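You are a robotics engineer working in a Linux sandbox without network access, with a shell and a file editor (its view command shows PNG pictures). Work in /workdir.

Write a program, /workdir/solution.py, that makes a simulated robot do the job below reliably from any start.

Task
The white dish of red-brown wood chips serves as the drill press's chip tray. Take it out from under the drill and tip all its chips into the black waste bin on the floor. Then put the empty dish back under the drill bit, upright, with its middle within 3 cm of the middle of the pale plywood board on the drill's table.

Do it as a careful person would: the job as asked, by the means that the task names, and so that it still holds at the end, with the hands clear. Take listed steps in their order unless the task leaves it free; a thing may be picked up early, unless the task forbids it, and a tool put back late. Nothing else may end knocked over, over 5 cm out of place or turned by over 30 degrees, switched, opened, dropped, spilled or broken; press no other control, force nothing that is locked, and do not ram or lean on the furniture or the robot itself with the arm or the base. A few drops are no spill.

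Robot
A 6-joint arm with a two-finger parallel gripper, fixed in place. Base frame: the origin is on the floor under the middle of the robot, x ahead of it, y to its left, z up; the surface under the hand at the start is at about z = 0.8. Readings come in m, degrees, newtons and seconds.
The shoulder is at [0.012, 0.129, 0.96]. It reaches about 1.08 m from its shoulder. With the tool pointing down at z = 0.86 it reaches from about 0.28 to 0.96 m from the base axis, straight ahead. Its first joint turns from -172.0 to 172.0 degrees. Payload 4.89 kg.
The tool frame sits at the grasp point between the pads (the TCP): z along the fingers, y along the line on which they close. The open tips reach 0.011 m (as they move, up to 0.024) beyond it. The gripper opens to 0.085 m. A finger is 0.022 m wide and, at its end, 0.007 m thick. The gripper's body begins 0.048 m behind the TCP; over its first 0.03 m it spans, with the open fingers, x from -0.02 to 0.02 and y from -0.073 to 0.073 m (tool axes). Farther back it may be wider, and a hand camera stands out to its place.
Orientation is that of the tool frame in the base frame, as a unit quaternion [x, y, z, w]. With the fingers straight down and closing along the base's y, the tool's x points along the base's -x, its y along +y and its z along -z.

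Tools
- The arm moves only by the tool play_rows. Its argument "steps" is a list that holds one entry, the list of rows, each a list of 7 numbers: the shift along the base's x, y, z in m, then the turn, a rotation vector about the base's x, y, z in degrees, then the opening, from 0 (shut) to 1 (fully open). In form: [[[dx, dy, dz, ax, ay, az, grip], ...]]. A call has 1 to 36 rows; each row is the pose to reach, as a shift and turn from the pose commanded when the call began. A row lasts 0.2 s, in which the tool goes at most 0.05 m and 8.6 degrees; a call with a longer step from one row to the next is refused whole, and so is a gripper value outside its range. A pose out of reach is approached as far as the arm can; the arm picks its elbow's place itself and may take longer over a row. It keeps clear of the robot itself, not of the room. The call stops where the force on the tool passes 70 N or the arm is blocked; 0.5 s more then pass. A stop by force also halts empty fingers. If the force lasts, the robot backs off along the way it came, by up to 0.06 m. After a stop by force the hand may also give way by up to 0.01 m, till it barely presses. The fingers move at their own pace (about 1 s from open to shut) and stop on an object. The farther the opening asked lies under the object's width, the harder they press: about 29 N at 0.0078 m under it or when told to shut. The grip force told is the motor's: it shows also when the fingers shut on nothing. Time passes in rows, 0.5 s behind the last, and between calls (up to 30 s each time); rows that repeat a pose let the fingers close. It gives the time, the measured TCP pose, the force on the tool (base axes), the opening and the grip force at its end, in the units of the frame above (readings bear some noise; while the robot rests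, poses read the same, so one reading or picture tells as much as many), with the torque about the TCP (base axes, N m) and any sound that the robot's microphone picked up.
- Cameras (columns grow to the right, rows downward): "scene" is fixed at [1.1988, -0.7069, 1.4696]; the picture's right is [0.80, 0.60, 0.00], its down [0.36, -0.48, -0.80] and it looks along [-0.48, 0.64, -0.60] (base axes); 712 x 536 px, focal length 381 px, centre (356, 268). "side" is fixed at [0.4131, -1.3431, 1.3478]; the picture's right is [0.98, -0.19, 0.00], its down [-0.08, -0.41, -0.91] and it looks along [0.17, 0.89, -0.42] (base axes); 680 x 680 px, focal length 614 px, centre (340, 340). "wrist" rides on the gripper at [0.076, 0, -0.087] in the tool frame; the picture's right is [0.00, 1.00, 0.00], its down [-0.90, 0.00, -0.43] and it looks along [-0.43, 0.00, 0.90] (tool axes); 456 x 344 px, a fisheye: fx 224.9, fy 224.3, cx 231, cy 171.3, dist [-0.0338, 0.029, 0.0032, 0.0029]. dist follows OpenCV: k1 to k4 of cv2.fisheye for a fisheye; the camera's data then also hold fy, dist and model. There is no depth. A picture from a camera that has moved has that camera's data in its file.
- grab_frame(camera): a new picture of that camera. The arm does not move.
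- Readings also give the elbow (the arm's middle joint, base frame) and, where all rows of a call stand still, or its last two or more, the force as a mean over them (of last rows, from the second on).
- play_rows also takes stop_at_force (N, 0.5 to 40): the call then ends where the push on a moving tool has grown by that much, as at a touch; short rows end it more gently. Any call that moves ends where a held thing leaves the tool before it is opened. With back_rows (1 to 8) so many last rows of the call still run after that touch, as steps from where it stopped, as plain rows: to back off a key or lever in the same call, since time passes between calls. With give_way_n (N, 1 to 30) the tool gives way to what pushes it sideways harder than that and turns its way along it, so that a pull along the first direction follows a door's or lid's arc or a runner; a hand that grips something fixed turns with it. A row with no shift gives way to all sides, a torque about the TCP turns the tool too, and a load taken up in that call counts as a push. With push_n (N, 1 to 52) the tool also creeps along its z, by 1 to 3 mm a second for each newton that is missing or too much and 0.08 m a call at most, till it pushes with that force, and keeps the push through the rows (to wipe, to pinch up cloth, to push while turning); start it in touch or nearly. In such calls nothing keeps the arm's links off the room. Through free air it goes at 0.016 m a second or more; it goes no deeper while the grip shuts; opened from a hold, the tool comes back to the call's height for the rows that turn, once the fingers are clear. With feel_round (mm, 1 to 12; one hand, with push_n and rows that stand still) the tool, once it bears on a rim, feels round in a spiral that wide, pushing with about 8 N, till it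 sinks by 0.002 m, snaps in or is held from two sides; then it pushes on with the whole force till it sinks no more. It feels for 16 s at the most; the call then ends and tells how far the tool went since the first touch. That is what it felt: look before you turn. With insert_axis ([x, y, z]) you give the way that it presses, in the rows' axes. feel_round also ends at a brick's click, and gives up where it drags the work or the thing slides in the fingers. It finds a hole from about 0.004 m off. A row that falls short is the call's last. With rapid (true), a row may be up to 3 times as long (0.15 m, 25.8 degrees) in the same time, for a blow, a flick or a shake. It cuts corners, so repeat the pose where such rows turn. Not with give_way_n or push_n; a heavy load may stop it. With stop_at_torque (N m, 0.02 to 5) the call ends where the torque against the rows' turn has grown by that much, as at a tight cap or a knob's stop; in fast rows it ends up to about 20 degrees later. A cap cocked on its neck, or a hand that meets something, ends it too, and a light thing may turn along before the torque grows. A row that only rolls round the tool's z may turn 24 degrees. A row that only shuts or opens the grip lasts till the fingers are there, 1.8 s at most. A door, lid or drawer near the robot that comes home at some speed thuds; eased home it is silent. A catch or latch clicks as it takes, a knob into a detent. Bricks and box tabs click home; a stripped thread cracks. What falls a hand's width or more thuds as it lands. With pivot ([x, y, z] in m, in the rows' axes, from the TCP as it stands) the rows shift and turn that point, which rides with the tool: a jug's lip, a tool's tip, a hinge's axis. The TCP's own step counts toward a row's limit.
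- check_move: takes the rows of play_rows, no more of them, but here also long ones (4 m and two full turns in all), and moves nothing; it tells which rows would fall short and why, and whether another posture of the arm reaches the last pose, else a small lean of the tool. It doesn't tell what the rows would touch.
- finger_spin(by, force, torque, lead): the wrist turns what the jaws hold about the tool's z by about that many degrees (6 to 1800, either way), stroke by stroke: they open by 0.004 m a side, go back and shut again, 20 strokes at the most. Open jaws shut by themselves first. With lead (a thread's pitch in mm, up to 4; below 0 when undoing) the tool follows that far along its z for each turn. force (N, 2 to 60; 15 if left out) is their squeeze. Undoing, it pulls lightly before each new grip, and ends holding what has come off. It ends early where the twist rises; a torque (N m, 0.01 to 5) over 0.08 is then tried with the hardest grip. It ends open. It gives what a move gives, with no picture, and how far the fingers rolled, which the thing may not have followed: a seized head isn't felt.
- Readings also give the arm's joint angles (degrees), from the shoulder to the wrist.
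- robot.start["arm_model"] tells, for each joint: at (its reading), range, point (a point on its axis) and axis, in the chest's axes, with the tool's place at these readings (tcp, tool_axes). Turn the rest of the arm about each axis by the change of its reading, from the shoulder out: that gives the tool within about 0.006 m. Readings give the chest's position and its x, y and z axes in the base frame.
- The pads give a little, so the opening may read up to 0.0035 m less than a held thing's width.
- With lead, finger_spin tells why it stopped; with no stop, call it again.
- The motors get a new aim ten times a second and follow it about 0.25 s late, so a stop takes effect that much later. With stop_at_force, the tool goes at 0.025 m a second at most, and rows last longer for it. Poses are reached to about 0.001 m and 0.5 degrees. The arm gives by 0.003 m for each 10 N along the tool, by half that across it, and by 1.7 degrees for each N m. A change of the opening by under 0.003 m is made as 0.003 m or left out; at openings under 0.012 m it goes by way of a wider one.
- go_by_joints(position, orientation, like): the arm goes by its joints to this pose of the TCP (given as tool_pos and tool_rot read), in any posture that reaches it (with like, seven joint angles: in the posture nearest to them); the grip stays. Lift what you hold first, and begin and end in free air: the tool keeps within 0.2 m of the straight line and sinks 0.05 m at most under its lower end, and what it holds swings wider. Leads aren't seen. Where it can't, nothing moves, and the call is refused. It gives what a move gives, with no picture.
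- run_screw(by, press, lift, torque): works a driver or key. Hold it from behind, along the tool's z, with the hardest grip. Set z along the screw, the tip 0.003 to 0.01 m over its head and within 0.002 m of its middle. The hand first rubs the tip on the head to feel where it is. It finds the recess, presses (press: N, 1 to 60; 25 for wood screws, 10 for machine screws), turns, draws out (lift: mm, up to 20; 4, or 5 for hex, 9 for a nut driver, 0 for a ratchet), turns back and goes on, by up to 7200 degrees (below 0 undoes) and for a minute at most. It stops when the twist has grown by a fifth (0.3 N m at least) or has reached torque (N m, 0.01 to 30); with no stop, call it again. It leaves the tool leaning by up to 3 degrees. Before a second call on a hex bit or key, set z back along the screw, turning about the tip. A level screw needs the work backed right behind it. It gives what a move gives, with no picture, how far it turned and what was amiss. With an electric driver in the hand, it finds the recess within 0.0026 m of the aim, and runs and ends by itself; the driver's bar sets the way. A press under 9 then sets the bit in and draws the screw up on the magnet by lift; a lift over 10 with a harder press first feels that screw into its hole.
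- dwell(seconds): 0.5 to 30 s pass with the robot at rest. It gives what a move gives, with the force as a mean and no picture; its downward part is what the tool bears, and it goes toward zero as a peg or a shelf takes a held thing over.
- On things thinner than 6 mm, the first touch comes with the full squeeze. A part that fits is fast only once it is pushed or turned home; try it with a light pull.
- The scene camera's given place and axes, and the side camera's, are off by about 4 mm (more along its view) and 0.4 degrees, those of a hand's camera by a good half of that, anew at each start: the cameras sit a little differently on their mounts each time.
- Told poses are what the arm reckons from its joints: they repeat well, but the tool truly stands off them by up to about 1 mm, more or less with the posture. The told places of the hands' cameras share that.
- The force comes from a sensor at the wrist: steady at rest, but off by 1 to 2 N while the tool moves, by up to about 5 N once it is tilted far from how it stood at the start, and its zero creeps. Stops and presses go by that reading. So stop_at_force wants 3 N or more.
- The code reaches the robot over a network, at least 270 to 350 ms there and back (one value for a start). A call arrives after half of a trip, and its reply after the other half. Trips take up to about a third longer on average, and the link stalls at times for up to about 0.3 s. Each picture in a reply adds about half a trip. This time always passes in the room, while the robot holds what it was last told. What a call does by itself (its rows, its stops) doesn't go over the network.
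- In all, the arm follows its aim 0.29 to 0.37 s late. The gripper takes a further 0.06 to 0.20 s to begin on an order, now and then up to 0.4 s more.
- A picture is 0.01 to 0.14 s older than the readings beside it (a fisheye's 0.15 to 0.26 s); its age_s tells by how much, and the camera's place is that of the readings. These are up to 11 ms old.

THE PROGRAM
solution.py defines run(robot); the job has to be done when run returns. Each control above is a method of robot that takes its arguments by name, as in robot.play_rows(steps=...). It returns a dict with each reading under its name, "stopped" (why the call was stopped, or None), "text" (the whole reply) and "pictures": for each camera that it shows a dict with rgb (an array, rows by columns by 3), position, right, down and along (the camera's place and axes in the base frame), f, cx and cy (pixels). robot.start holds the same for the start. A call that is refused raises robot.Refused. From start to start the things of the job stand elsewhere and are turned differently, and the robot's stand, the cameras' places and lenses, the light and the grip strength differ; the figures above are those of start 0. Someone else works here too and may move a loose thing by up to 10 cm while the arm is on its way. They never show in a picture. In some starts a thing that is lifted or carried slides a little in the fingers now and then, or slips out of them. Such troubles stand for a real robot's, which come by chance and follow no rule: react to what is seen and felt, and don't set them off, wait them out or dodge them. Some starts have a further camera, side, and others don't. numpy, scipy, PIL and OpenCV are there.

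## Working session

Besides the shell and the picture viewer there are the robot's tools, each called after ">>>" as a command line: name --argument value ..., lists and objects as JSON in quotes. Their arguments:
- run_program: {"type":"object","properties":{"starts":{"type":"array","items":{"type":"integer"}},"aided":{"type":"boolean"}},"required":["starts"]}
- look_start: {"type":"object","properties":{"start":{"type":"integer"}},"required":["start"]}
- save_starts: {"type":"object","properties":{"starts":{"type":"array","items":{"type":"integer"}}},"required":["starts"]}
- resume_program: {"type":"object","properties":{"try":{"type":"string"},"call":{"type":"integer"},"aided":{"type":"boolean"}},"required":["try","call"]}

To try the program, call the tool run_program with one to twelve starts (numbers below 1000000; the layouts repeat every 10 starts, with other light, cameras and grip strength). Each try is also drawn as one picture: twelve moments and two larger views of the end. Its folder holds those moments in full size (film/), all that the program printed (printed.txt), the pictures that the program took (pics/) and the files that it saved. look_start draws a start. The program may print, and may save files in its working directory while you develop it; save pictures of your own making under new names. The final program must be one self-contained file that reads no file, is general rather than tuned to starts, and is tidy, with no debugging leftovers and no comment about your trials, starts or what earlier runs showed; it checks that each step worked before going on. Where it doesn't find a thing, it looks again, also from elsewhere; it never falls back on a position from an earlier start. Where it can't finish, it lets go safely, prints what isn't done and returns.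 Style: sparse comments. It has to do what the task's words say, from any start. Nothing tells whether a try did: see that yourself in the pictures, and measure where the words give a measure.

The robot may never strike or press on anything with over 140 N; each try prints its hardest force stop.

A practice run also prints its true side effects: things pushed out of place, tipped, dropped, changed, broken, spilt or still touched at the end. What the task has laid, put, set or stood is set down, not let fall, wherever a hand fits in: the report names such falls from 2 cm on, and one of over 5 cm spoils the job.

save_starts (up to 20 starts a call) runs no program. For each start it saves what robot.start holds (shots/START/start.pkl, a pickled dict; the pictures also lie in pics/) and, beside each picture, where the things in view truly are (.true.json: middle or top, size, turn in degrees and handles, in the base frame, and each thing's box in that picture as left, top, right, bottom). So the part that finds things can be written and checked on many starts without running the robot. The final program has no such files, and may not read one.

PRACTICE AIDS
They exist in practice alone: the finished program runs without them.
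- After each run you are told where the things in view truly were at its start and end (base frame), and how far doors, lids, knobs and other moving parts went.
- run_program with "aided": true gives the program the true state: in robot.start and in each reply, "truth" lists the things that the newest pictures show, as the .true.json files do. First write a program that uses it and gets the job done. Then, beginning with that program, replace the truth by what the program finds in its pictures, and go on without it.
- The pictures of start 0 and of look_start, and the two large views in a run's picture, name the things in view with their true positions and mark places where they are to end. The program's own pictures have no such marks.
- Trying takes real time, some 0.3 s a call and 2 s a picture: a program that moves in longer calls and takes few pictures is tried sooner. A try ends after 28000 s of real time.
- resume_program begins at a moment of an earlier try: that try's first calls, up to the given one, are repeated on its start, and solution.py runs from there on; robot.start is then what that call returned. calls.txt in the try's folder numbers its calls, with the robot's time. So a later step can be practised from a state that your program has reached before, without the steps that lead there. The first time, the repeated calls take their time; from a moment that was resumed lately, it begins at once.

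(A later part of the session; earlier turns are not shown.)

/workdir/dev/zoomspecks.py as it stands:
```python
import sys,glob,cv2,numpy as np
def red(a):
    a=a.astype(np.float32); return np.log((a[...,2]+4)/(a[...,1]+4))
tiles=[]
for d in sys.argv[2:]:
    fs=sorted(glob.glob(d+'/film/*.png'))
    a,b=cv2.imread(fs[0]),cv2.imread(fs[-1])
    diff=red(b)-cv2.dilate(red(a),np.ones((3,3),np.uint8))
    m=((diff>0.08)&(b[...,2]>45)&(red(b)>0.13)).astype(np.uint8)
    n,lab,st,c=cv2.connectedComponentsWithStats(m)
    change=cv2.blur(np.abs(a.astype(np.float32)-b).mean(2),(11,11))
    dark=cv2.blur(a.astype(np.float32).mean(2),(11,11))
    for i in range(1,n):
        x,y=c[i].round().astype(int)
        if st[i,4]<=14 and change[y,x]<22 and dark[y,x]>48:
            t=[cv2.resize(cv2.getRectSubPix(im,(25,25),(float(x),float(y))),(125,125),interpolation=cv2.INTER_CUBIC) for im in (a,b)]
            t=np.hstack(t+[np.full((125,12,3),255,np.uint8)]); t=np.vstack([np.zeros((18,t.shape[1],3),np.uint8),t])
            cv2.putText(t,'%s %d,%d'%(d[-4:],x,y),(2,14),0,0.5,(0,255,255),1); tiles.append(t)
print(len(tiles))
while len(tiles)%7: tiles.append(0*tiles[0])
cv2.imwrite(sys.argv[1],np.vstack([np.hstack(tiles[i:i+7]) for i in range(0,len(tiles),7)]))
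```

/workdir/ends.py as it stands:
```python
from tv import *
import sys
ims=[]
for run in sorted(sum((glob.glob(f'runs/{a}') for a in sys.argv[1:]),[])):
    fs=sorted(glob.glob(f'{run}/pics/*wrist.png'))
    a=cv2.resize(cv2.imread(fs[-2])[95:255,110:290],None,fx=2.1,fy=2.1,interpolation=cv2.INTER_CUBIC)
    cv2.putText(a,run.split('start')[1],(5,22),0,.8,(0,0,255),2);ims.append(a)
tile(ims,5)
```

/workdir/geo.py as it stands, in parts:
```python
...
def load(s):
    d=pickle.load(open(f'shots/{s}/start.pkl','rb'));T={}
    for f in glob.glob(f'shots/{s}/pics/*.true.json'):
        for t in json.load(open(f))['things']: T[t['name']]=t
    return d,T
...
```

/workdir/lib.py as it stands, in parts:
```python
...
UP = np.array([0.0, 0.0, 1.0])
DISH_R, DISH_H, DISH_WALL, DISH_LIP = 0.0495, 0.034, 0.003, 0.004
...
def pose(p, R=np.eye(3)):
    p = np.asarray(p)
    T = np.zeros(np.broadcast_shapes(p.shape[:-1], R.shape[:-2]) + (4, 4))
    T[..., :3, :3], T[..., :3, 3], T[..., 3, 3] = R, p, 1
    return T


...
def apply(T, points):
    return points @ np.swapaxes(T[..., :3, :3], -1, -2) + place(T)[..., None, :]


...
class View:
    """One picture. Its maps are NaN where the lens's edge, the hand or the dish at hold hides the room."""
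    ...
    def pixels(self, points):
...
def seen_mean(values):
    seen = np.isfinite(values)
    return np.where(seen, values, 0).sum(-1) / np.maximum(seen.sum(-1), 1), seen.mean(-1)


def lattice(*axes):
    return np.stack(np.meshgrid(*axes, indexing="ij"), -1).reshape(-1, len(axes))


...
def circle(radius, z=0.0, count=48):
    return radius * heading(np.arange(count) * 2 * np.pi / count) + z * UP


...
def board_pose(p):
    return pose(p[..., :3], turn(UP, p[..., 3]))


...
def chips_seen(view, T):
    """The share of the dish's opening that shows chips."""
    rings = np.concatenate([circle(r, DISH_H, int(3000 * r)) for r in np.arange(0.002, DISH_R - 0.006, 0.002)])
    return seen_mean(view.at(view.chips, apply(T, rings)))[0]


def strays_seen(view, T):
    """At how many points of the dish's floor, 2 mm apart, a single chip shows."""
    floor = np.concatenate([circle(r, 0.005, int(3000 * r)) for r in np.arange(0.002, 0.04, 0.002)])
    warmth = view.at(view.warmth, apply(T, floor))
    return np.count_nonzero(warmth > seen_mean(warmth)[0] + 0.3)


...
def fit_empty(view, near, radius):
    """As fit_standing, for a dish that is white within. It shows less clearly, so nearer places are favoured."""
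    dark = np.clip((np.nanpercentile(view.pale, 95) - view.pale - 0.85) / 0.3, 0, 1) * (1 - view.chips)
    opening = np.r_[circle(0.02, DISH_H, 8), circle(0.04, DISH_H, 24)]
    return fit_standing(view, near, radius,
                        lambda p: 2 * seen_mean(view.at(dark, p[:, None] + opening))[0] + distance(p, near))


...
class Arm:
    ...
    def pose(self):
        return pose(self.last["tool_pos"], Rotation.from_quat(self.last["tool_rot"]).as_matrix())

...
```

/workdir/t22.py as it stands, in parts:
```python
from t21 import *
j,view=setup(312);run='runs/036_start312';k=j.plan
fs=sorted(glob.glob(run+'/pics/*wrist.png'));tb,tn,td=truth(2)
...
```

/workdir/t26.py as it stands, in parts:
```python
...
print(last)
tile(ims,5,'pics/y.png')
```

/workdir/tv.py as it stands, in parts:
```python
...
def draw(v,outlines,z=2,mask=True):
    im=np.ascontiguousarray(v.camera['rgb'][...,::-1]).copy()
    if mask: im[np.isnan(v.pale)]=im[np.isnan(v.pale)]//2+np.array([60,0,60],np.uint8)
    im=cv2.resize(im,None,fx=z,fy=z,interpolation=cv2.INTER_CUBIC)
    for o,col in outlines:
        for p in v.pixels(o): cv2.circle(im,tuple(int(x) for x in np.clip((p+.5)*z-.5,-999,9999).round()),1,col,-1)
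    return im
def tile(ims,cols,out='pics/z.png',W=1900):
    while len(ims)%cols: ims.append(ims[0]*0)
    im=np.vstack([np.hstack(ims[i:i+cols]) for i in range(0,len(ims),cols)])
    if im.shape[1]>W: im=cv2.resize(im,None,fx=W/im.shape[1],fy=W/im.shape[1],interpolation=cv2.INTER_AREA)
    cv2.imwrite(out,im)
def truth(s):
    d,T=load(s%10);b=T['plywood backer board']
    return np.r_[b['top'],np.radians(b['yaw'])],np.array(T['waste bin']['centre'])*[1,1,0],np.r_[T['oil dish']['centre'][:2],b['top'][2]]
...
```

>>> run_program --starts '[5530,5531,5532,5533,5534,5535,5536,5537,5538,5539]'

```text
start 5530: the program ran to its end; ended at 287 s after 121 calls; force stops 0; side effects: none; picture: runs/040_start5530/film.png
truly, at the start (base frame, m): oil dish middle [0.564, 0.591, 0.999], turned -45.0 degrees; waste bin middle [0.758, -0.217, 0.175], turned -62.0 degrees; plywood backer board top [0.619, 0.478, 0.982], turned -45.0 degrees; drill press switch middle [0.572, 0.441, 1.332], turned to -25.0 degrees (shut -25.0, open 25.0); quill lock lever middle [0.575, 0.541, 1.28], turned to 70.0 degrees (shut 0.0, open 70.0); drill quill middle [0.636, 0.495, 1.289], slid to 0.0 (shut 0.0, open 0.06); drill chuck middle [0.636, 0.495, 1.181], turned to 0.0 degrees (shut 0.0, open 360.0)
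truly, at the end (base frame, m): oil dish middle [0.623, 0.481, 0.999], turned 33.0 degrees; waste bin middle [0.758, -0.217, 0.175], turned -62.0 degrees; plywood backer board top [0.619, 0.478, 0.982], turned -45.0 degrees; drill chuck middle [0.636, 0.495, 1.181], turned to 0.0 degrees (shut 0.0, open 360.0); drill press switch middle [0.572, 0.441, 1.332], turned to -25.0 degrees (shut -25.0, open 25.0); quill lock lever middle [0.575, 0.541, 1.28], turned to 70.0 degrees (shut 0.0, open 70.0); drill quill middle [0.636, 0.495, 1.289], slid to 0.0 (shut 0.0, open 0.06); plywood board middle [0.62, 0.477, 0.978], turned -45.0 degrees; grip mat middle [0.636, 0.474, 0.972], its own corners [[0.397, 0.525, 0.972], [0.681, 0.241, 0.972], [0.837, 0.38, 0.972], [0.608, 0.736, 0.972]], 100% lying open; drill press table middle [0.637, 0.487, 0.954], slid to 0.0 (shut 0.0, open 0.04); feed handle middle [0.747, 0.456, 1.327], turned to 0.0 degrees (shut 0.0, open 170.0)
truly, parts that move: drill press switch turns from -25 (shut) to 25 (open) degrees: -25 at the start, -25 to -25 on the way, -25 at the end; quill lock lever turns from 0 (shut) to 70 (open) degrees: 70 at the start, 70 to 70 on the way, 70 at the end; drill quill slides from 0 (shut) to 60 (open) mm: 0 at the start, 0 to 0 on the way, 0 at the end; drill chuck turns from 0 (shut) to 360 (open) degrees: 0 at the start, 0 to 0 on the way, 0 at the end; feed handle turns from 0 (shut) to 170 (open) degrees: 0 at the start, 0 to 0 on the way, 0 at the end; drill press table slides from 0 (shut) to 40 (open) mm: 0 at the start, 0 to 0 on the way, 0 at the end; table crank turns from 0 (shut) to 1800 (open) degrees: 0 at the start, 0 to 0 on the way, 0 at the end; support roller turns from 0 (shut) to 360 (open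) degrees: -0 at the start, -0 to -0 on the way, -0 at the end

start 5531: the program ran to its end; ended at 265 s after 117 calls; force stops 0; side effects: none; picture: runs/040_start5531/film.png
truly, at the start (base frame, m): oil dish middle [0.021, 0.698, 0.999], turned 0.0 degrees; waste bin middle [0.836, 0.269, 0.175], turned -111.0 degrees; plywood backer board top [0.05, 0.726, 0.982], turned 0.0 degrees; drill press switch middle [0.043, 0.667, 1.332], turned to -25.0 degrees (shut -25.0, open 25.0); drill quill middle [0.05, 0.75, 1.289], slid to 0.0 (shut 0.0, open 0.06); quill lock lever middle [-0.026, 0.739, 1.28], turned to 70.0 degrees (shut 0.0, open 70.0); drill chuck middle [0.05, 0.75, 1.181], turned to 0.0 degrees (shut 0.0, open 360.0); feed handle middle [0.156, 0.8, 1.327], turned to 0.0 degrees (shut 0.0, open 170.0)
truly, at the end (base frame, m): oil dish middle [0.048, 0.73, 0.999], turned 32.0 degrees; waste bin middle [0.836, 0.269, 0.175], turned -111.0 degrees; plywood backer board top [0.05, 0.726, 0.982], turned 0.0 degrees; drill chuck middle [0.05, 0.75, 1.181], turned to 0.0 degrees (shut 0.0, open 360.0); drill press switch middle [0.043, 0.667, 1.332], turned to -25.0 degrees (shut -25.0, open 25.0); quill lock lever middle [-0.026, 0.739, 1.28], turned to 70.0 degrees (shut 0.0, open 70.0); drill quill middle [0.05, 0.75, 1.289], slid to 0.0 (shut 0.0, open 0.06); plywood board middle [0.051, 0.726, 0.978], turned 0.0 degrees; grip mat middle [0.065, 0.735, 0.972], its own corners [[-0.14, 0.602, 0.972], [0.261, 0.602, 0.972], [0.273, 0.81, 0.972], [-0.14, 0.9, 0.972]], 100% lying open; drill press table middle [0.056, 0.745, 0.954], slid to 0.0 (shut 0.0, open 0.04); feed handle middle [0.156, 0.8, 1.327], turned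 to 0.0 degrees (shut 0.0, open 170.0)
truly, parts that move: drill press switch turns from -25 (shut) to 25 (open) degrees: -25 at the start, -25 to -25 on the way, -25 at the end; drill quill slides from 0 (shut) to 60 (open) mm: 0 at the start, 0 to 0 on the way, 0 at the end; quill lock lever turns from 0 (shut) to 70 (open) degrees: 70 at the start, 70 to 70 on the way, 70 at the end; drill chuck turns from 0 (shut) to 360 (open) degrees: 0 at the start, 0 to 0 on the way, 0 at the end; feed handle turns from 0 (shut) to 170 (open) degrees: 0 at the start, 0 to 0 on the way, 0 at the end; drill press table slides from 0 (shut) to 40 (open) mm: 0 at the start, 0 to 0 on the way, 0 at the end; table crank turns from 0 (shut) to 1800 (open) degrees: 0 at the start, 0 to 0 on the way, 0 at the end; support roller turns from 0 (shut) to 360 (open) degrees: -0 at the start, -0 to -0 on the way, -0 at the end

start 5532: the program ran to its end; ended at 198 s after 79 calls; force stops 0; side effects: none; picture: runs/040_start5532/film.png
truly, at the start (base frame, m): oil dish middle [0.768, 0.447, 0.999], turned 52.0 degrees; waste bin middle [0.81, -0.182, 0.175], turned -146.0 degrees; plywood backer board top [0.726, 0.513, 0.982], turned -45.0 degrees; drill press switch middle [0.679, 0.476, 1.332], turned to -25.0 degrees (shut -25.0, open 25.0)
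truly, at the end (base frame, m): oil dish middle [0.732, 0.518, 0.999], turned 96.0 degrees; waste bin middle [0.81, -0.182, 0.175], turned -146.0 degrees; plywood backer board top [0.727, 0.514, 0.982], turned -45.0 degrees; drill chuck middle [0.742, 0.53, 1.181], turned to 0.0 degrees (shut 0.0, open 360.0); drill press switch middle [0.679, 0.476, 1.332], turned to -25.0 degrees (shut -25.0, open 25.0); quill lock lever middle [0.681, 0.576, 1.28], turned to 70.0 degrees (shut 0.0, open 70.0); drill quill middle [0.742, 0.53, 1.289], slid to 0.0 (shut 0.0, open 0.06); plywood board middle [0.728, 0.513, 0.978], turned -45.0 degrees; grip mat middle [0.743, 0.509, 0.972], its own corners [[0.504, 0.56, 0.972], [0.787, 0.277, 0.972], [0.943, 0.415, 0.972], [0.715, 0.771, 0.972]], 100% lying open; drill press table middle [0.743, 0.522, 0.954], slid to 0.0 (shut 0.0, open 0.04); feed handle middle [0.853, 0.491, 1.327], turned to 0.0 degrees (shut 0.0, open 170.0)
truly, parts that move: drill press switch turns from -25 (shut) to 25 (open) degrees: -25 at the start, -25 to -25 on the way, -25 at the end; quill lock lever turns from 0 (shut) to 70 (open) degrees: 70 at the start, 70 to 70 on the way, 70 at the end; drill quill slides from 0 (shut) to 60 (open) mm: 0 at the start, 0 to 0 on the way, 0 at the end; drill chuck turns from 0 (shut) to 360 (open) degrees: 0 at the start, 0 to 0 on the way, 0 at the end; feed handle turns from 0 (shut) to 170 (open) degrees: 0 at the start, 0 to 0 on the way, 0 at the end; drill press table slides from 0 (shut) to 40 (open) mm: 0 at the start, 0 to 0 on the way, 0 at the end; support roller turns from 0 (shut) to 360 (open) degrees: -0 at the start, -0 to -0 on the way, -0 at the end; table crank turns from 0 (shut) to 1800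 (open) degrees: 0 at the start, 0 to 0 on the way, 0 at the end

start 5533: the program ran to its end; ended at 203 s after 84 calls; force stops 0; side effects: none; picture: runs/040_start5533/film.png
truly, at the start (base frame, m): oil dish middle [0.68, 0.572, 0.999], turned -102.0 degrees; waste bin middle [0.734, -0.341, 0.175], turned -66.0 degrees; plywood backer board top [0.725, 0.514, 0.982], turned -45.0 degrees; drill press switch middle [0.678, 0.477, 1.332], turned to -25.0 degrees (shut -25.0, open 25.0)
truly, at the end (base frame, m): oil dish middle [0.729, 0.513, 0.999], turned -55.0 degrees; waste bin middle [0.734, -0.341, 0.175], turned -66.0 degrees; plywood backer board top [0.727, 0.515, 0.982], turned -45.0 degrees; drill chuck middle [0.742, 0.531, 1.181], turned to 0.0 degrees (shut 0.0, open 360.0); drill press switch middle [0.678, 0.477, 1.332], turned to -25.0 degrees (shut -25.0, open 25.0); quill lock lever middle [0.681, 0.576, 1.28], turned to 70.0 degrees (shut 0.0, open 70.0); drill quill middle [0.742, 0.531, 1.289], slid to 0.0 (shut 0.0, open 0.06); plywood board middle [0.728, 0.514, 0.978], turned -45.0 degrees; grip mat middle [0.743, 0.509, 0.972], its own corners [[0.504, 0.561, 0.972], [0.787, 0.277, 0.972], [0.943, 0.416, 0.972], [0.714, 0.771, 0.972]], 100% lying open; drill press table middle [0.743, 0.522, 0.954], slid to 0.0 (shut 0.0, open 0.04); feed handle middle [0.853, 0.491, 1.327], turned to 0.0 degrees (shut 0.0, open 170.0)
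truly, parts that move: drill press switch turns from -25 (shut) to 25 (open) degrees: -25 at the start, -25 to -25 on the way, -25 at the end; quill lock lever turns from 0 (shut) to 70 (open) degrees: 70 at the start, 70 to 70 on the way, 70 at the end; drill quill slides from 0 (shut) to 60 (open) mm: 0 at the start, 0 to 0 on the way, 0 at the end; drill chuck turns from 0 (shut) to 360 (open) degrees: 0 at the start, 0 to 0 on the way, 0 at the end; feed handle turns from 0 (shut) to 170 (open) degrees: 0 at the start, 0 to 0 on the way, 0 at the end; drill press table slides from 0 (shut) to 40 (open) mm: 0 at the start, 0 to 0 on the way, 0 at the end; table crank turns from 0 (shut) to 1800 (open) degrees: 0 at the start, 0 to 0 on the way, 0 at the end; support roller turns from 0 (shut) to 360 (open) degrees: -0 at the start, -0 to -0 on the way, -0 at the end

start 5534: the program ran to its end; ended at 240 s after 104 calls; force stops 0; side effects: none; picture: runs/040_start5534/film.png
truly, at the start (base frame, m): oil dish middle [0.615, 0.442, 0.999], turned 133.0 degrees; waste bin middle [0.621, -0.387, 0.175], turned 123.0 degrees; plywood backer board top [0.62, 0.478, 0.982], turned -45.0 degrees
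truly, at the end (base frame, m): oil dish middle [0.627, 0.484, 0.999], turned 178.0 degrees; waste bin middle [0.621, -0.387, 0.175], turned 123.0 degrees; plywood backer board top [0.621, 0.479, 0.982], turned -45.0 degrees; drill chuck middle [0.636, 0.495, 1.181], turned to 0.0 degrees (shut 0.0, open 360.0); drill press switch middle [0.572, 0.441, 1.332], turned to -25.0 degrees (shut -25.0, open 25.0); quill lock lever middle [0.575, 0.54, 1.28], turned to 70.0 degrees (shut 0.0, open 70.0); drill quill middle [0.636, 0.495, 1.289], slid to 0.0 (shut 0.0, open 0.06); plywood board middle [0.622, 0.478, 0.978], turned -45.0 degrees; grip mat middle [0.637, 0.473, 0.972], its own corners [[0.398, 0.525, 0.972], [0.681, 0.241, 0.972], [0.837, 0.38, 0.972], [0.608, 0.735, 0.972]], 100% lying open; drill press table middle [0.637, 0.487, 0.954], slid to 0.0 (shut 0.0, open 0.04); feed handle middle [0.747, 0.455, 1.327], turned to 0.0 degrees (shut 0.0, open 170.0)
truly, parts that move: drill press switch turns from -25 (shut) to 25 (open) degrees: -25 at the start, -25 to -25 on the way, -25 at the end; quill lock lever turns from 0 (shut) to 70 (open) degrees: 70 at the start, 70 to 70 on the way, 70 at the end; drill quill slides from 0 (shut) to 60 (open) mm: 0 at the start, 0 to 0 on the way, 0 at the end; drill chuck turns from 0 (shut) to 360 (open) degrees: 0 at the start, 0 to 0 on the way, 0 at the end; feed handle turns from 0 (shut) to 170 (open) degrees: 0 at the start, 0 to 0 on the way, 0 at the end; drill press table slides from 0 (shut) to 40 (open) mm: 0 at the start, 0 to 0 on the way, 0 at the end; support roller turns from 0 (shut) to 360 (open) degrees: -0 at the start, -0 to -0 on the way, -0 at the end; table crank turns from 0 (shut) to 1800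 (open) degrees: 0 at the start, 0 to 0 on the way, 0 at the end

start 5535: the program ran to its end; ended at 198 s after 81 calls; force stops 0; side effects: none; picture: runs/040_start5535/film.png
truly, at the start (base frame, m): oil dish middle [0.644, 0.639, 0.999], turned 64.0 degrees; waste bin middle [0.762, -0.106, 0.175], turned -102.0 degrees; plywood backer board top [0.69, 0.549, 0.982], turned -45.0 degrees; drill press switch middle [0.643, 0.512, 1.332], turned to -25.0 degrees (shut -25.0, open 25.0)
truly, at the end (base frame, m): oil dish middle [0.695, 0.549, 0.999], turned 107.0 degrees; waste bin middle [0.762, -0.106, 0.175], turned -102.0 degrees; plywood backer board top [0.69, 0.549, 0.982], turned -45.0 degrees; drill chuck middle [0.707, 0.566, 1.181], turned to 0.0 degrees (shut 0.0, open 360.0); drill press switch middle [0.643, 0.512, 1.332], turned to -25.0 degrees (shut -25.0, open 25.0); quill lock lever middle [0.646, 0.611, 1.28], turned to 70.0 degrees (shut 0.0, open 70.0); drill quill middle [0.707, 0.566, 1.289], slid to 0.0 (shut 0.0, open 0.06); plywood board middle [0.691, 0.548, 0.978], turned -45.0 degrees; grip mat middle [0.707, 0.544, 0.972], its own corners [[0.468, 0.595, 0.972], [0.752, 0.312, 0.972], [0.908, 0.45, 0.972], [0.679, 0.806, 0.972]], 100% lying open; drill press table middle [0.708, 0.557, 0.954], slid to 0.0 (shut 0.0, open 0.04); feed handle middle [0.817, 0.526, 1.327], turned to 0.0 degrees (shut 0.0, open 170.0)
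truly, parts that move: drill press switch turns from -25 (shut) to 25 (open) degrees: -25 at the start, -25 to -25 on the way, -25 at the end; quill lock lever turns from 0 (shut) to 70 (open) degrees: 70 at the start, 70 to 70 on the way, 70 at the end; drill quill slides from 0 (shut) to 60 (open) mm: 0 at the start, 0 to 0 on the way, 0 at the end; drill chuck turns from 0 (shut) to 360 (open) degrees: 0 at the start, 0 to 0 on the way, 0 at the end; feed handle turns from 0 (shut) to 170 (open) degrees: 0 at the start, 0 to 0 on the way, 0 at the end; drill press table slides from 0 (shut) to 40 (open) mm: 0 at the start, 0 to 0 on the way, 0 at the end; table crank turns from 0 (shut) to 1800 (open) degrees: 0 at the start, 0 to 0 on the way, 0 at the end; support roller turns from 0 (shut) to 360 (open) degrees: -0 at the start, -0 to -0 on the way, -0 at the end

start 5536: the program ran to its end; ended at 201 s after 83 calls; force stops 0; side effects: none; picture: runs/040_start5536/film.png
truly, at the start (base frame, m): oil dish middle [0.702, 0.475, 0.999], turned -84.0 degrees; waste bin middle [0.61, -0.323, 0.175], turned -5.0 degrees; plywood backer board top [0.655, 0.514, 0.982], turned -45.0 degrees
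truly, at the end (base frame, m): oil dish middle [0.661, 0.523, 0.999], turned -34.0 degrees; waste bin middle [0.61, -0.323, 0.175], turned -5.0 degrees; plywood backer board top [0.657, 0.515, 0.982], turned -45.0 degrees; drill chuck middle [0.672, 0.531, 1.181], turned to 0.0 degrees (shut 0.0, open 360.0); drill press switch middle [0.608, 0.477, 1.332], turned to -25.0 degrees (shut -25.0, open 25.0); quill lock lever middle [0.61, 0.576, 1.28], turned to 70.0 degrees (shut 0.0, open 70.0); drill quill middle [0.672, 0.531, 1.289], slid to 0.0 (shut 0.0, open 0.06); plywood board middle [0.657, 0.514, 0.978], turned -45.0 degrees; grip mat middle [0.672, 0.509, 0.972], its own corners [[0.433, 0.56, 0.972], [0.717, 0.277, 0.972], [0.873, 0.416, 0.972], [0.643, 0.771, 0.972]], 100% lying open; drill press table middle [0.672, 0.522, 0.954], slid to 0.0 (shut 0.0, open 0.04); feed handle middle [0.782, 0.491, 1.327], turned to 0.0 degrees (shut 0.0, open 170.0)
truly, parts that move: drill press switch turns from -25 (shut) to 25 (open) degrees: -25 at the start, -25 to -25 on the way, -25 at the end; drill chuck turns from 0 (shut) to 360 (open) degrees: 0 at the start, 0 to 0 on the way, 0 at the end; drill quill slides from 0 (shut) to 60 (open) mm: 0 at the start, 0 to 0 on the way, 0 at the end; drill press table slides from 0 (shut) to 40 (open) mm: 0 at the start, 0 to 0 on the way, 0 at the end; feed handle turns from 0 (shut) to 170 (open) degrees: 0 at the start, 0 to 0 on the way, 0 at the end; quill lock lever turns from 0 (shut) to 70 (open) degrees: 70 at the start, 70 to 70 on the way, 70 at the end; support roller turns from 0 (shut) to 360 (open) degrees: -0 at the start, -0 to -0 on the way, -0 at the end; table crank turns from 0 (shut) to 1800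 (open) degrees: 0 at the start, 0 to 0 on the way, 0 at the end

start 5537: the program ran to its end; ended at 377 s after 143 calls; force stops 0; side effects: none; picture: runs/040_start5537/film.png
truly, at the start (base frame, m): oil dish middle [0.654, 0.568, 0.999], turned -135.0 degrees; waste bin middle [0.665, -0.124, 0.175], turned 160.0 degrees; plywood backer board top [0.69, 0.478, 0.982], turned -45.0 degrees; drill press switch middle [0.643, 0.441, 1.332], turned to -25.0 degrees (shut -25.0, open 25.0)
truly, at the end (base frame, m): oil dish middle [0.696, 0.479, 0.999], turned -5.0 degrees; waste bin middle [0.665, -0.124, 0.175], turned 160.0 degrees; plywood backer board top [0.691, 0.478, 0.982], turned -44.0 degrees; drill chuck middle [0.707, 0.495, 1.181], turned to 0.0 degrees (shut 0.0, open 360.0); drill press switch middle [0.643, 0.441, 1.332], turned to -25.0 degrees (shut -25.0, open 25.0); quill lock lever middle [0.645, 0.541, 1.28], turned to 70.0 degrees (shut 0.0, open 70.0); drill quill middle [0.707, 0.495, 1.289], slid to 0.0 (shut 0.0, open 0.06); plywood board middle [0.691, 0.477, 0.978], turned -44.0 degrees; grip mat middle [0.707, 0.474, 0.972], its own corners [[0.468, 0.525, 0.972], [0.752, 0.242, 0.972], [0.907, 0.38, 0.972], [0.679, 0.736, 0.972]], 100% lying open; drill press table middle [0.708, 0.487, 0.954], slid to 0.0 (shut 0.0, open 0.04); feed handle middle [0.817, 0.456, 1.327], turned to 0.0 degrees (shut 0.0, open 170.0)
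truly, parts that move: drill press switch turns from -25 (shut) to 25 (open) degrees: -25 at the start, -25 to -25 on the way, -25 at the end; quill lock lever turns from 0 (shut) to 70 (open) degrees: 70 at the start, 70 to 70 on the way, 70 at the end; drill chuck turns from 0 (shut) to 360 (open) degrees: 0 at the start, 0 to 0 on the way, 0 at the end; drill quill slides from 0 (shut) to 60 (open) mm: 0 at the start, 0 to 0 on the way, 0 at the end; feed handle turns from 0 (shut) to 170 (open) degrees: 0 at the start, 0 to 0 on the way, 0 at the end; drill press table slides from 0 (shut) to 40 (open) mm: 0 at the start, 0 to 0 on the way, 0 at the end; table crank turns from 0 (shut) to 1800 (open) degrees: 0 at the start, 0 to 0 on the way, 0 at the end; support roller turns from 0 (shut) to 360 (open) degrees: -0 at the start, -0 to -0 on the way, -0 at the end

start 5538: the program ran to its end; ended at 265 s after 109 calls; force stops 0; side effects: none; picture: runs/040_start5538/film.png
truly, at the start (base frame, m): oil dish middle [0.473, 0.692, 0.999], turned -81.0 degrees; waste bin middle [0.834, -0.124, 0.175], turned -118.0 degrees; plywood backer board top [0.478, 0.69, 0.982], turned -45.0 degrees
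truly, at the end (base frame, m): oil dish middle [0.481, 0.691, 0.999], turned -43.0 degrees; waste bin middle [0.834, -0.124, 0.175], turned -118.0 degrees; plywood backer board top [0.478, 0.691, 0.982], turned -45.0 degrees; drill chuck middle [0.495, 0.707, 1.181], turned to 0.0 degrees (shut 0.0, open 360.0); drill press switch middle [0.431, 0.653, 1.332], turned to -25.0 degrees (shut -25.0, open 25.0); quill lock lever middle [0.433, 0.753, 1.28], turned to 70.0 degrees (shut 0.0, open 70.0); drill quill middle [0.495, 0.707, 1.289], slid to 0.0 (shut 0.0, open 0.06); plywood board middle [0.479, 0.69, 0.978], turned -45.0 degrees; grip mat middle [0.495, 0.686, 0.972], its own corners [[0.256, 0.737, 0.972], [0.539, 0.454, 0.972], [0.695, 0.592, 0.972], [0.466, 0.948, 0.972]], 100% lying open; drill press table middle [0.495, 0.699, 0.954], slid to 0.0 (shut 0.0, open 0.04); feed handle middle [0.605, 0.668, 1.327], turned to 0.0 degrees (shut 0.0, open 170.0)
truly, parts that move: drill press switch turns from -25 (shut) to 25 (open) degrees: -25 at the start, -25 to -25 on the way, -25 at the end; drill chuck turns from 0 (shut) to 360 (open) degrees: 0 at the start, 0 to 0 on the way, 0 at the end; drill quill slides from 0 (shut) to 60 (open) mm: 0 at the start, 0 to 0 on the way, 0 at the end; quill lock lever turns from 0 (shut) to 70 (open) degrees: 70 at the start, 70 to 70 on the way, 70 at the end; feed handle turns from 0 (shut) to 170 (open) degrees: 0 at the start, 0 to 0 on the way, 0 at the end; drill press table slides from 0 (shut) to 40 (open) mm: 0 at the start, 0 to 0 on the way, 0 at the end; table crank turns from 0 (shut) to 1800 (open) degrees: 0 at the start, 0 to 0 on the way, 0 at the end; support roller turns from 0 (shut) to 360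 (open) degrees: -0 at the start, -0 to -0 on the way, -0 at the end

start 5539: the program ran to its end; ended at 424 s after 175 calls; force stops 0; side effects: none; picture: runs/040_start5539/film.png
truly, at the start (base frame, m): oil dish middle [0.745, 0.486, 0.999], turned -30.0 degrees; waste bin middle [0.868, -0.471, 0.175], turned -89.0 degrees; plywood backer board top [0.761, 0.478, 0.982], turned -45.0 degrees; drill press switch middle [0.714, 0.441, 1.332], turned to -25.0 degrees (shut -25.0, open 25.0); quill lock lever middle [0.716, 0.54, 1.28], turned to 70.0 degrees (shut 0.0, open 70.0)
truly, at the end (base frame, m): oil dish middle [0.763, 0.478, 0.999], turned 52.0 degrees; waste bin middle [0.868, -0.471, 0.175], turned -89.0 degrees; plywood backer board top [0.76, 0.478, 0.982], turned -45.0 degrees; drill chuck middle [0.778, 0.495, 1.181], turned to 0.0 degrees (shut 0.0, open 360.0); drill press switch middle [0.714, 0.441, 1.332], turned to -25.0 degrees (shut -25.0, open 25.0); quill lock lever middle [0.716, 0.54, 1.28], turned to 70.0 degrees (shut 0.0, open 70.0); drill quill middle [0.778, 0.495, 1.289], slid to 0.0 (shut 0.0, open 0.06); plywood board middle [0.761, 0.477, 0.977], turned -45.0 degrees; grip mat middle [0.778, 0.473, 0.972], its own corners [[0.539, 0.525, 0.972], [0.822, 0.241, 0.972], [0.978, 0.38, 0.972], [0.75, 0.735, 0.972]], 100% lying open; drill press table middle [0.779, 0.487, 0.954], slid to 0.0 (shut 0.0, open 0.04); feed handle middle [0.888, 0.455, 1.327], turned to 0.0 degrees (shut 0.0, open 170.0)
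truly, parts that move: drill press switch turns from -25 (shut) to 25 (open) degrees: -25 at the start, -25 to -25 on the way, -25 at the end; quill lock lever turns from 0 (shut) to 70 (open) degrees: 70 at the start, 70 to 70 on the way, 70 at the end; drill quill slides from 0 (shut) to 60 (open) mm: 0 at the start, 0 to 0 on the way, 0 at the end; drill chuck turns from 0 (shut) to 360 (open) degrees: 0 at the start, 0 to 0 on the way, 0 at the end; feed handle turns from 0 (shut) to 170 (open) degrees: 0 at the start, 0 to 0 on the way, 0 at the end; drill press table slides from 0 (shut) to 40 (open) mm: 0 at the start, 0 to 0 on the way, 0 at the end; table crank turns from 0 (shut) to 1800 (open) degrees: 0 at the start, 0 to 0.1 on the way, 0.1 at the end; support roller turns from 0 (shut) to 360 (open) degrees: -0 at the start, -0 to -0 on the way, -0 at the end
```

```bash
cd /workdir && cmp solution.py solution_v4.py && cmp solution.py runs/040_start5530/solution.py && echo same; wc -c runs/040_*/printed.txt; python3 ends.py '040_*'; python3 dev/zoomspecks.py pics/zs2.png runs/040_start553*; cat slides.py; grep -n "def tile" -A8 tv.py
python3 - <<'E'
import numpy as np
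d=[(623,481,619,478),(48,730,50,726),(732,518,727,514),(729,513,727,515),(627,484,621,479),(695,549,690,549),(661,523,657,515),(696,479,691,478),(481,691,478,691),(763,478,760,478)]
print([round(float(np.hypot(a-c,b-e)),1) for a,b,c,e in d])
E
```

```text
same
0 runs/040_start5530/printed.txt
0 runs/040_start5531/printed.txt
0 runs/040_start5532/printed.txt
0 runs/040_start5533/printed.txt
0 runs/040_start5534/printed.txt
0 runs/040_start5535/printed.txt
0 runs/040_start5536/printed.txt
0 runs/040_start5537/printed.txt
0 runs/040_start5538/printed.txt
0 runs/040_start5539/printed.txt
0 total
38
import re,sys
for run in sys.argv[1:]:
    print('==',run);line=''
    for l in open(f'runs/{run}/log.txt'):
        m=re.match(r'(\w+) \[(\d+)\] t=(\d+)',l)
        if m and m[1] in('lift_out',): 
            print(line);line=f'[{m[2]}] t{m[3]}:'
        elif m and m[1] in('go_to_bin','put_back','rest','set_down','recover','inspect'): line+=f' {m[1]}@{m[3]}'
        m=re.search(r'fit_slip (\S+) slide (\S+).*true rel \[\s*(\S+)\s+(\S+)\s+(\S+?)\s*\]',l)
        if m: line+=f' {float(m[5]):.0f}'
        if '70 N' in l: line+=' <70N>'
        if '!!' in l: line+=' !'+l.split()[2]
        if 'strays' in l: line+=' strays='+l.split()[-1]
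    print(line)
22:def tile(ims,cols,out='pics/z.png',W=1900):
23-    while len(ims)%cols: ims.append(ims[0]*0)
24-    im=np.vstack([np.hstack(ims[i:i+cols]) for i in range(0,len(ims),cols)])
25-    if im.shape[1]>W: im=cv2.resize(im,None,fx=W/im.shape[1],fy=W/im.shape[1],interpolation=cv2.INTER_AREA)
26-    cv2.imwrite(out,im)
27-def truth(s):
28-    d,T=load(s%10);b=T['plywood backer board']
29-    return np.r_[b['top'],np.radians(b['yaw'])],np.array(T['waste bin']['centre'])*[1,1,0],np.r_[T['oil dish']['centre'][:2],b['top'][2]]
30-def runviews(run):
[5.0, 4.5, 6.4, 2.8, 7.8, 5.0, 8.9, 5.1, 3.0, 3.0]
```

View /workdir/pics/z.png

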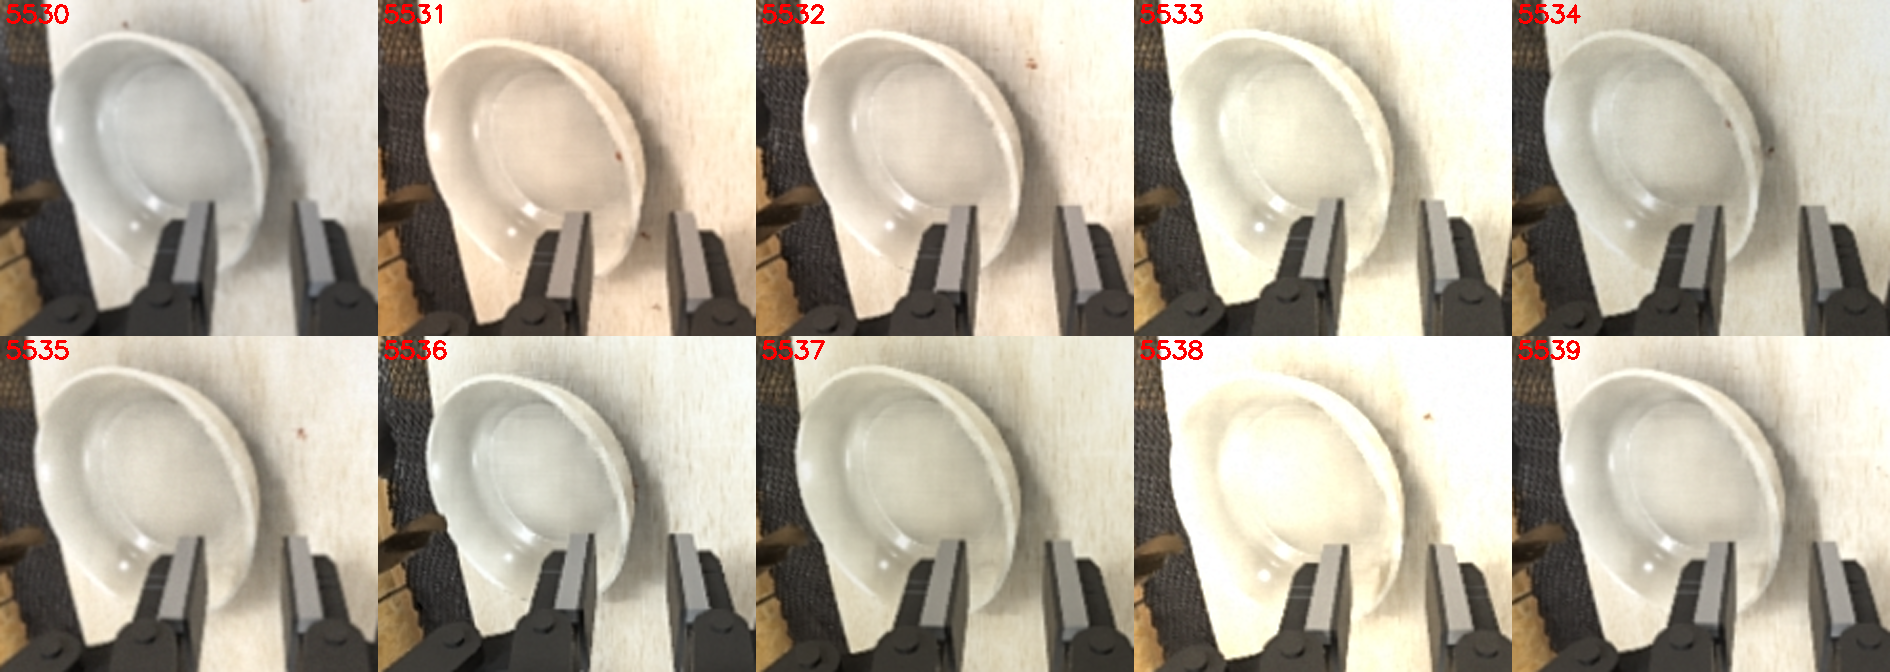

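View /workdir/pics/zs2.png

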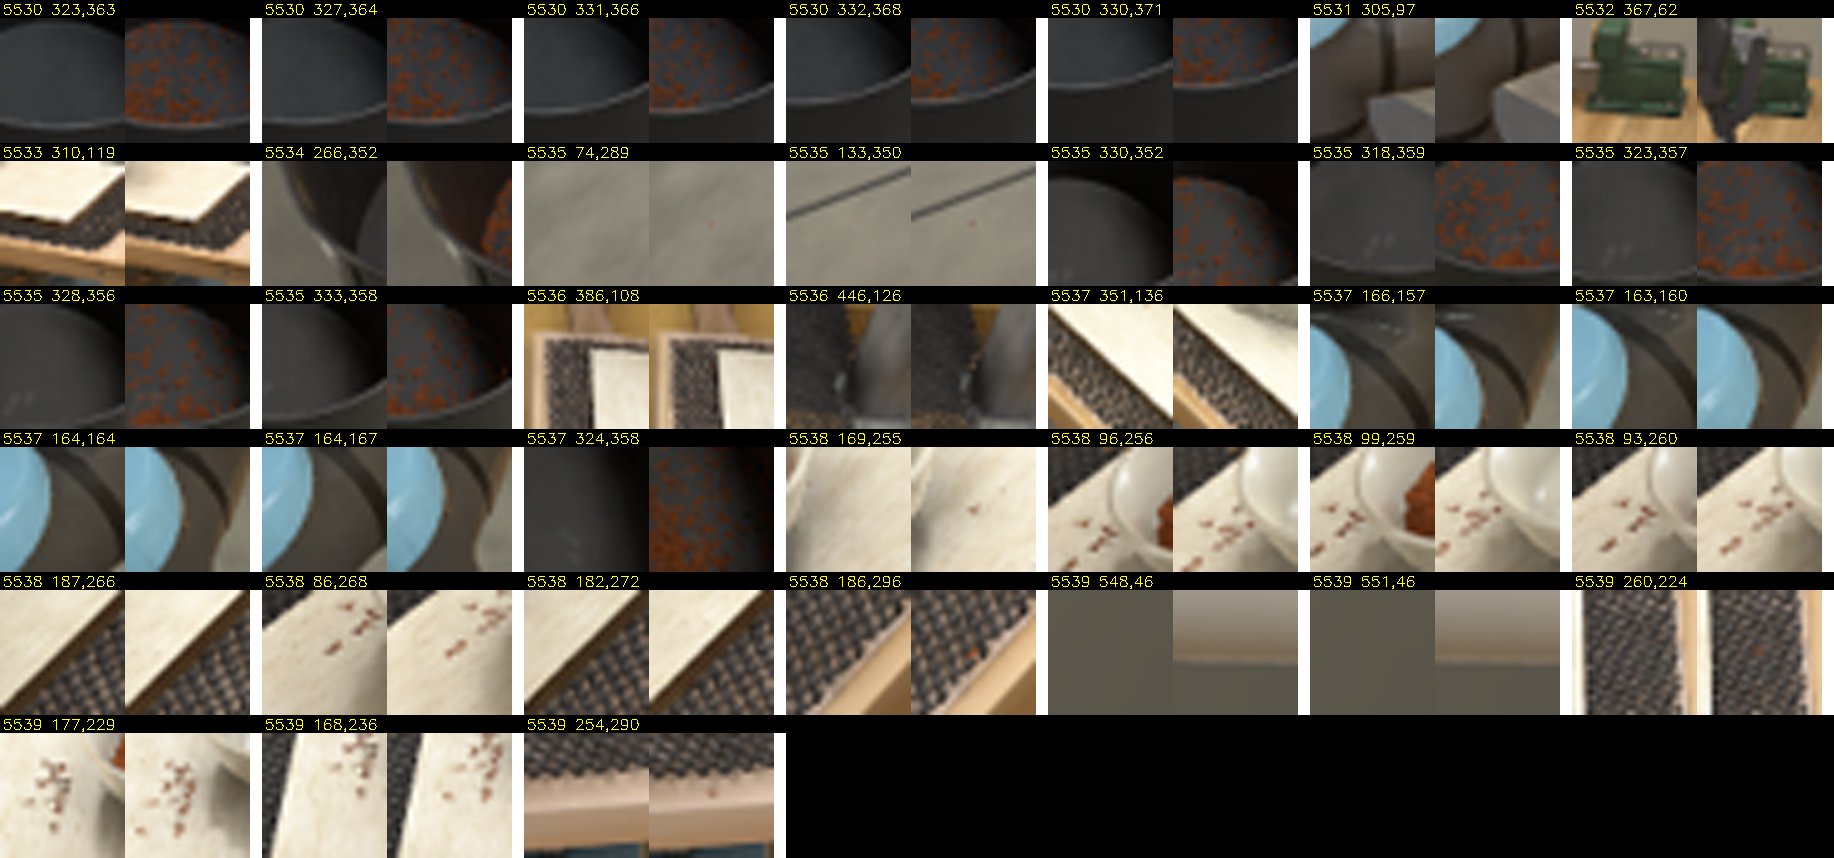

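```bash
cd /workdir && cat tv.py && cat > t30.py <<'E'
from tv import *
import sys
for run in sorted(sum((glob.glob(f'runs/{a}') for a in sys.argv[1:]),[])):
    s=int(run.split('start')[1]); b,_,_=truth(s)
    fs=sorted(glob.glob(f'{run}/pics/*wrist.png'))
    cam=json.load(open(fs[-2][:-3]+'json')); cam['rgb']=cv2.imread(fs[-2])[...,::-1]
    v=View(cam)
    sc,at=fit_empty(v,b[:3],0.025)
    T=pose(at)
    floor = np.concatenate([circle(r, 0.005, int(3000 * r)) for r in np.arange(0.002, 0.04, 0.002)])
    w=v.at(v.warmth,apply(T,floor)); e=np.sort(w-seen_mean(w)[0])[::-1][:5]
    print(s,'%.2f'%sc,'strays',strays_seen(v,T),'chips %.4f'%chips_seen(v,T),e.round(2))
E
python3 t30.py '040_*' '038_*' '036_*'
```

```text
from lib import *
import json,glob,pickle,re
from geo import load
np.set_printoptions(linewidth=200,suppress=True,precision=4)
def cam(f):
    c=json.load(open(f[:-4]+'.json'));c['rgb']=cv2.imread(f)[...,::-1].copy();return c
def campose(c): 
    U,_,V=np.linalg.svd(np.array([c['right'],c['down'],c['along']]).T)
    return pose(c['position'],U@V)
def mount(s):
    d,T=load(s)
    return np.linalg.inv(campose(d['pictures']['wrist']))@pose(d['tool_pos'],Rotation.from_quat(d['tool_rot']).as_matrix())
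def wview(f,M):
    c=cam(f);return View(c,campose(c)@M)
def draw(v,outlines,z=2,mask=True):
    im=np.ascontiguousarray(v.camera['rgb'][...,::-1]).copy()
    if mask: im[np.isnan(v.pale)]=im[np.isnan(v.pale)]//2+np.array([60,0,60],np.uint8)
    im=cv2.resize(im,None,fx=z,fy=z,interpolation=cv2.INTER_CUBIC)
    for o,col in outlines:
        for p in v.pixels(o): cv2.circle(im,tuple(int(x) for x in np.clip((p+.5)*z-.5,-999,9999).round()),1,col,-1)
    return im
def tile(ims,cols,out='pics/z.png',W=1900):
    while len(ims)%cols: ims.append(ims[0]*0)
    im=np.vstack([np.hstack(ims[i:i+cols]) for i in range(0,len(ims),cols)])
    if im.shape[1]>W: im=cv2.resize(im,None,fx=W/im.shape[1],fy=W/im.shape[1],interpolation=cv2.INTER_AREA)
    cv2.imwrite(out,im)
def truth(s):
    d,T=load(s%10);b=T['plywood backer board']
    return np.r_[b['top'],np.radians(b['yaw'])],np.array(T['waste bin']['centre'])*[1,1,0],np.r_[T['oil dish']['centre'][:2],b['top'][2]]
def runviews(run):
    rec=pickle.load(open(f'runs/{run}/rec.pkl','rb'));fs=[f for f in sorted(glob.glob(f'runs/{run}/pics/*.png')) if '/000_' not in f]
    assert len(rec)==len(fs),(len(rec),len(fs))
    for r,f in zip(rec,fs):
        r['file']=f;r['view']=View(cam(f),r['tool'] if r['camera']=='wrist' else None)
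    return rec
310 0.45 strays 0 chips 0.0000 [0.08 0.07 0.06 0.06 0.06]
311 0.40 strays 0 chips 0.0000 [0.08 0.07 0.07 0.07 0.07]
312 0.46 strays 3 chips 0.0000 [0.8  0.77 0.42 0.29 0.24]
313 0.41 strays 0 chips 0.0000 [0.07 0.06 0.06 0.06 0.06]
314 0.43 strays 0 chips 0.0000 [0.08 0.08 0.07 0.07 0.07]
315 0.51 strays 0 chips 0.0000 [0.09 0.09 0.09 0.09 0.08]
316 0.45 strays 0 chips 0.0000 [0.07 0.06 0.06 0.06 0.06]
317 0.55 strays 0 chips 0.0000 [0.12 0.12 0.11 0.09 0.09]
318 0.52 strays 0 chips 0.0000 [0.1  0.1  0.1  0.1  0.09]
319 0.54 strays 0 chips 0.0000 [0.11 0.09 0.08 0.08 0.08]
4420 0.53 strays 0 chips 0.0000 [0.12 0.12 0.12 0.11 0.11]
4421 0.49 strays 0 chips 0.0000 [0.07 0.06 0.06 0.06 0.06]
4422 0.50 strays 0 chips 0.0000 [0.11 0.11 0.11 0.11 0.1 ]
4423 0.53 strays 0 chips 0.0000 [0.16 0.14 0.13 0.11 0.11]
4424 0.48 strays 0 chips 0.0000 [0.08 0.08 0.08 0.07 0.07]
4425 0.56 strays 0 chips 0.0000 [0.13 0.12 0.12 0.12 0.12]
4426 0.60 strays 0 chips 0.0000 [0.1  0.09 0.09 0.09 0.08]
4427 0.37 strays 0 chips 0.0000 [0.09 0.08 0.07 0.07 0.07]
4428 0.50 strays 0 chips 0.0000 [0.08 0.07 0.07 0.06 0.06]
4429 0.55 strays 0 chips 0.0000 [0.1  0.09 0.08 0.08 0.08]
5530 0.51 strays 0 chips 0.0000 [0.18 0.15 0.1  0.1  0.09]
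5531 0.47 strays 0 chips 0.0000 [0.2  0.2  0.1  0.09 0.09]
5532 0.56 strays 0 chips 0.0000 [0.08 0.08 0.08 0.08 0.08]
5533 0.46 strays 0 chips 0.0000 [0.1  0.09 0.09 0.09 0.09]
5534 0.49 strays 0 chips 0.0000 [0.09 0.08 0.07 0.07 0.07]
5535 0.56 strays 0 chips 0.0000 [0.09 0.09 0.09 0.08 0.08]
5536 0.48 strays 0 chips 0.0000 [0.2  0.17 0.16 0.14 0.13]
5537 0.42 strays 0 chips 0.0000 [0.1  0.1  0.09 0.09 0.09]
5538 0.34 strays 0 chips 0.0000 [0.15 0.14 0.14 0.14 0.14]
5539 0.50 strays 0 chips 0.0000 [0.08 0.08 0.07 0.07 0.07]
```

```bash
cd /workdir && cat > t31.py <<'E'
from tv import *
ims=[]
for run in ('040_start5531','040_start5534','036_start312'):
    s=int(run.split('start')[1]); b,_,_=truth(s)
    fs=sorted(glob.glob(f'runs/{run}/pics/*wrist.png'))
    for f in (fs[-3],fs[-2],fs[-1]):
        v=View(cam(f)); 
        if f==fs[-3]:
            im=draw(v,[],4,False)[110*4:270*4,90*4:270*4]
        else:
            sc,at=fit_empty(v,b[:3],0.025); T=pose(at); c=v.pixels(at+0.017*UP).astype(int)
            im=draw(v,[(apply(T,circle(0.038,0.005,60)),(0,255,0)),(apply(T,circle(DISH_R-DISH_LIP,DISH_H,60)),(255,0,0))],4,False)[(c[1]-80)*4:(c[1]+80)*4,(c[0]-90)*4:(c[0]+90)*4]
        im=cv2.resize(im,(600,533)); cv2.putText(im,f'{s} '+f[-13:-10],(5,22),0,.8,(0,0,255),2); ims.append(im)
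tile(ims,3,'pics/z.png')
# the board from above, picture by picture
ims=[]
for run in ('040_start5532','040_start5535','040_start5538','040_start5539'):
    s=int(run.split('start')[1]); b,_,_=truth(s); B=board_pose(b)
    fs=sorted(glob.glob(f'runs/{run}/pics/*wrist.png'))
    g=lattice(np.arange(0.10,-0.16,-0.0007),np.arange(-0.13,0.13,0.0007),[0.0])[:,[1,0,2]]
    n=len(np.arange(-0.13,0.13,0.0007))
    for f in (fs[4],fs[5],fs[6],fs[-4],fs[-2]):
        c=cam(f); v=View(c); px=v.pixels(apply(B,g)).reshape(-1,n,2).astype(np.float32)
        im=cv2.remap(c['rgb'][...,::-1].copy(),px,None,cv2.INTER_CUBIC); cv2.putText(im,f'{s} '+f[-13:-10],(5,22),0,.7,(0,0,255),2); ims.append(im)
tile(ims,5,'pics/y.png')
E
python3 t31.py
```

```text
(no output)
```

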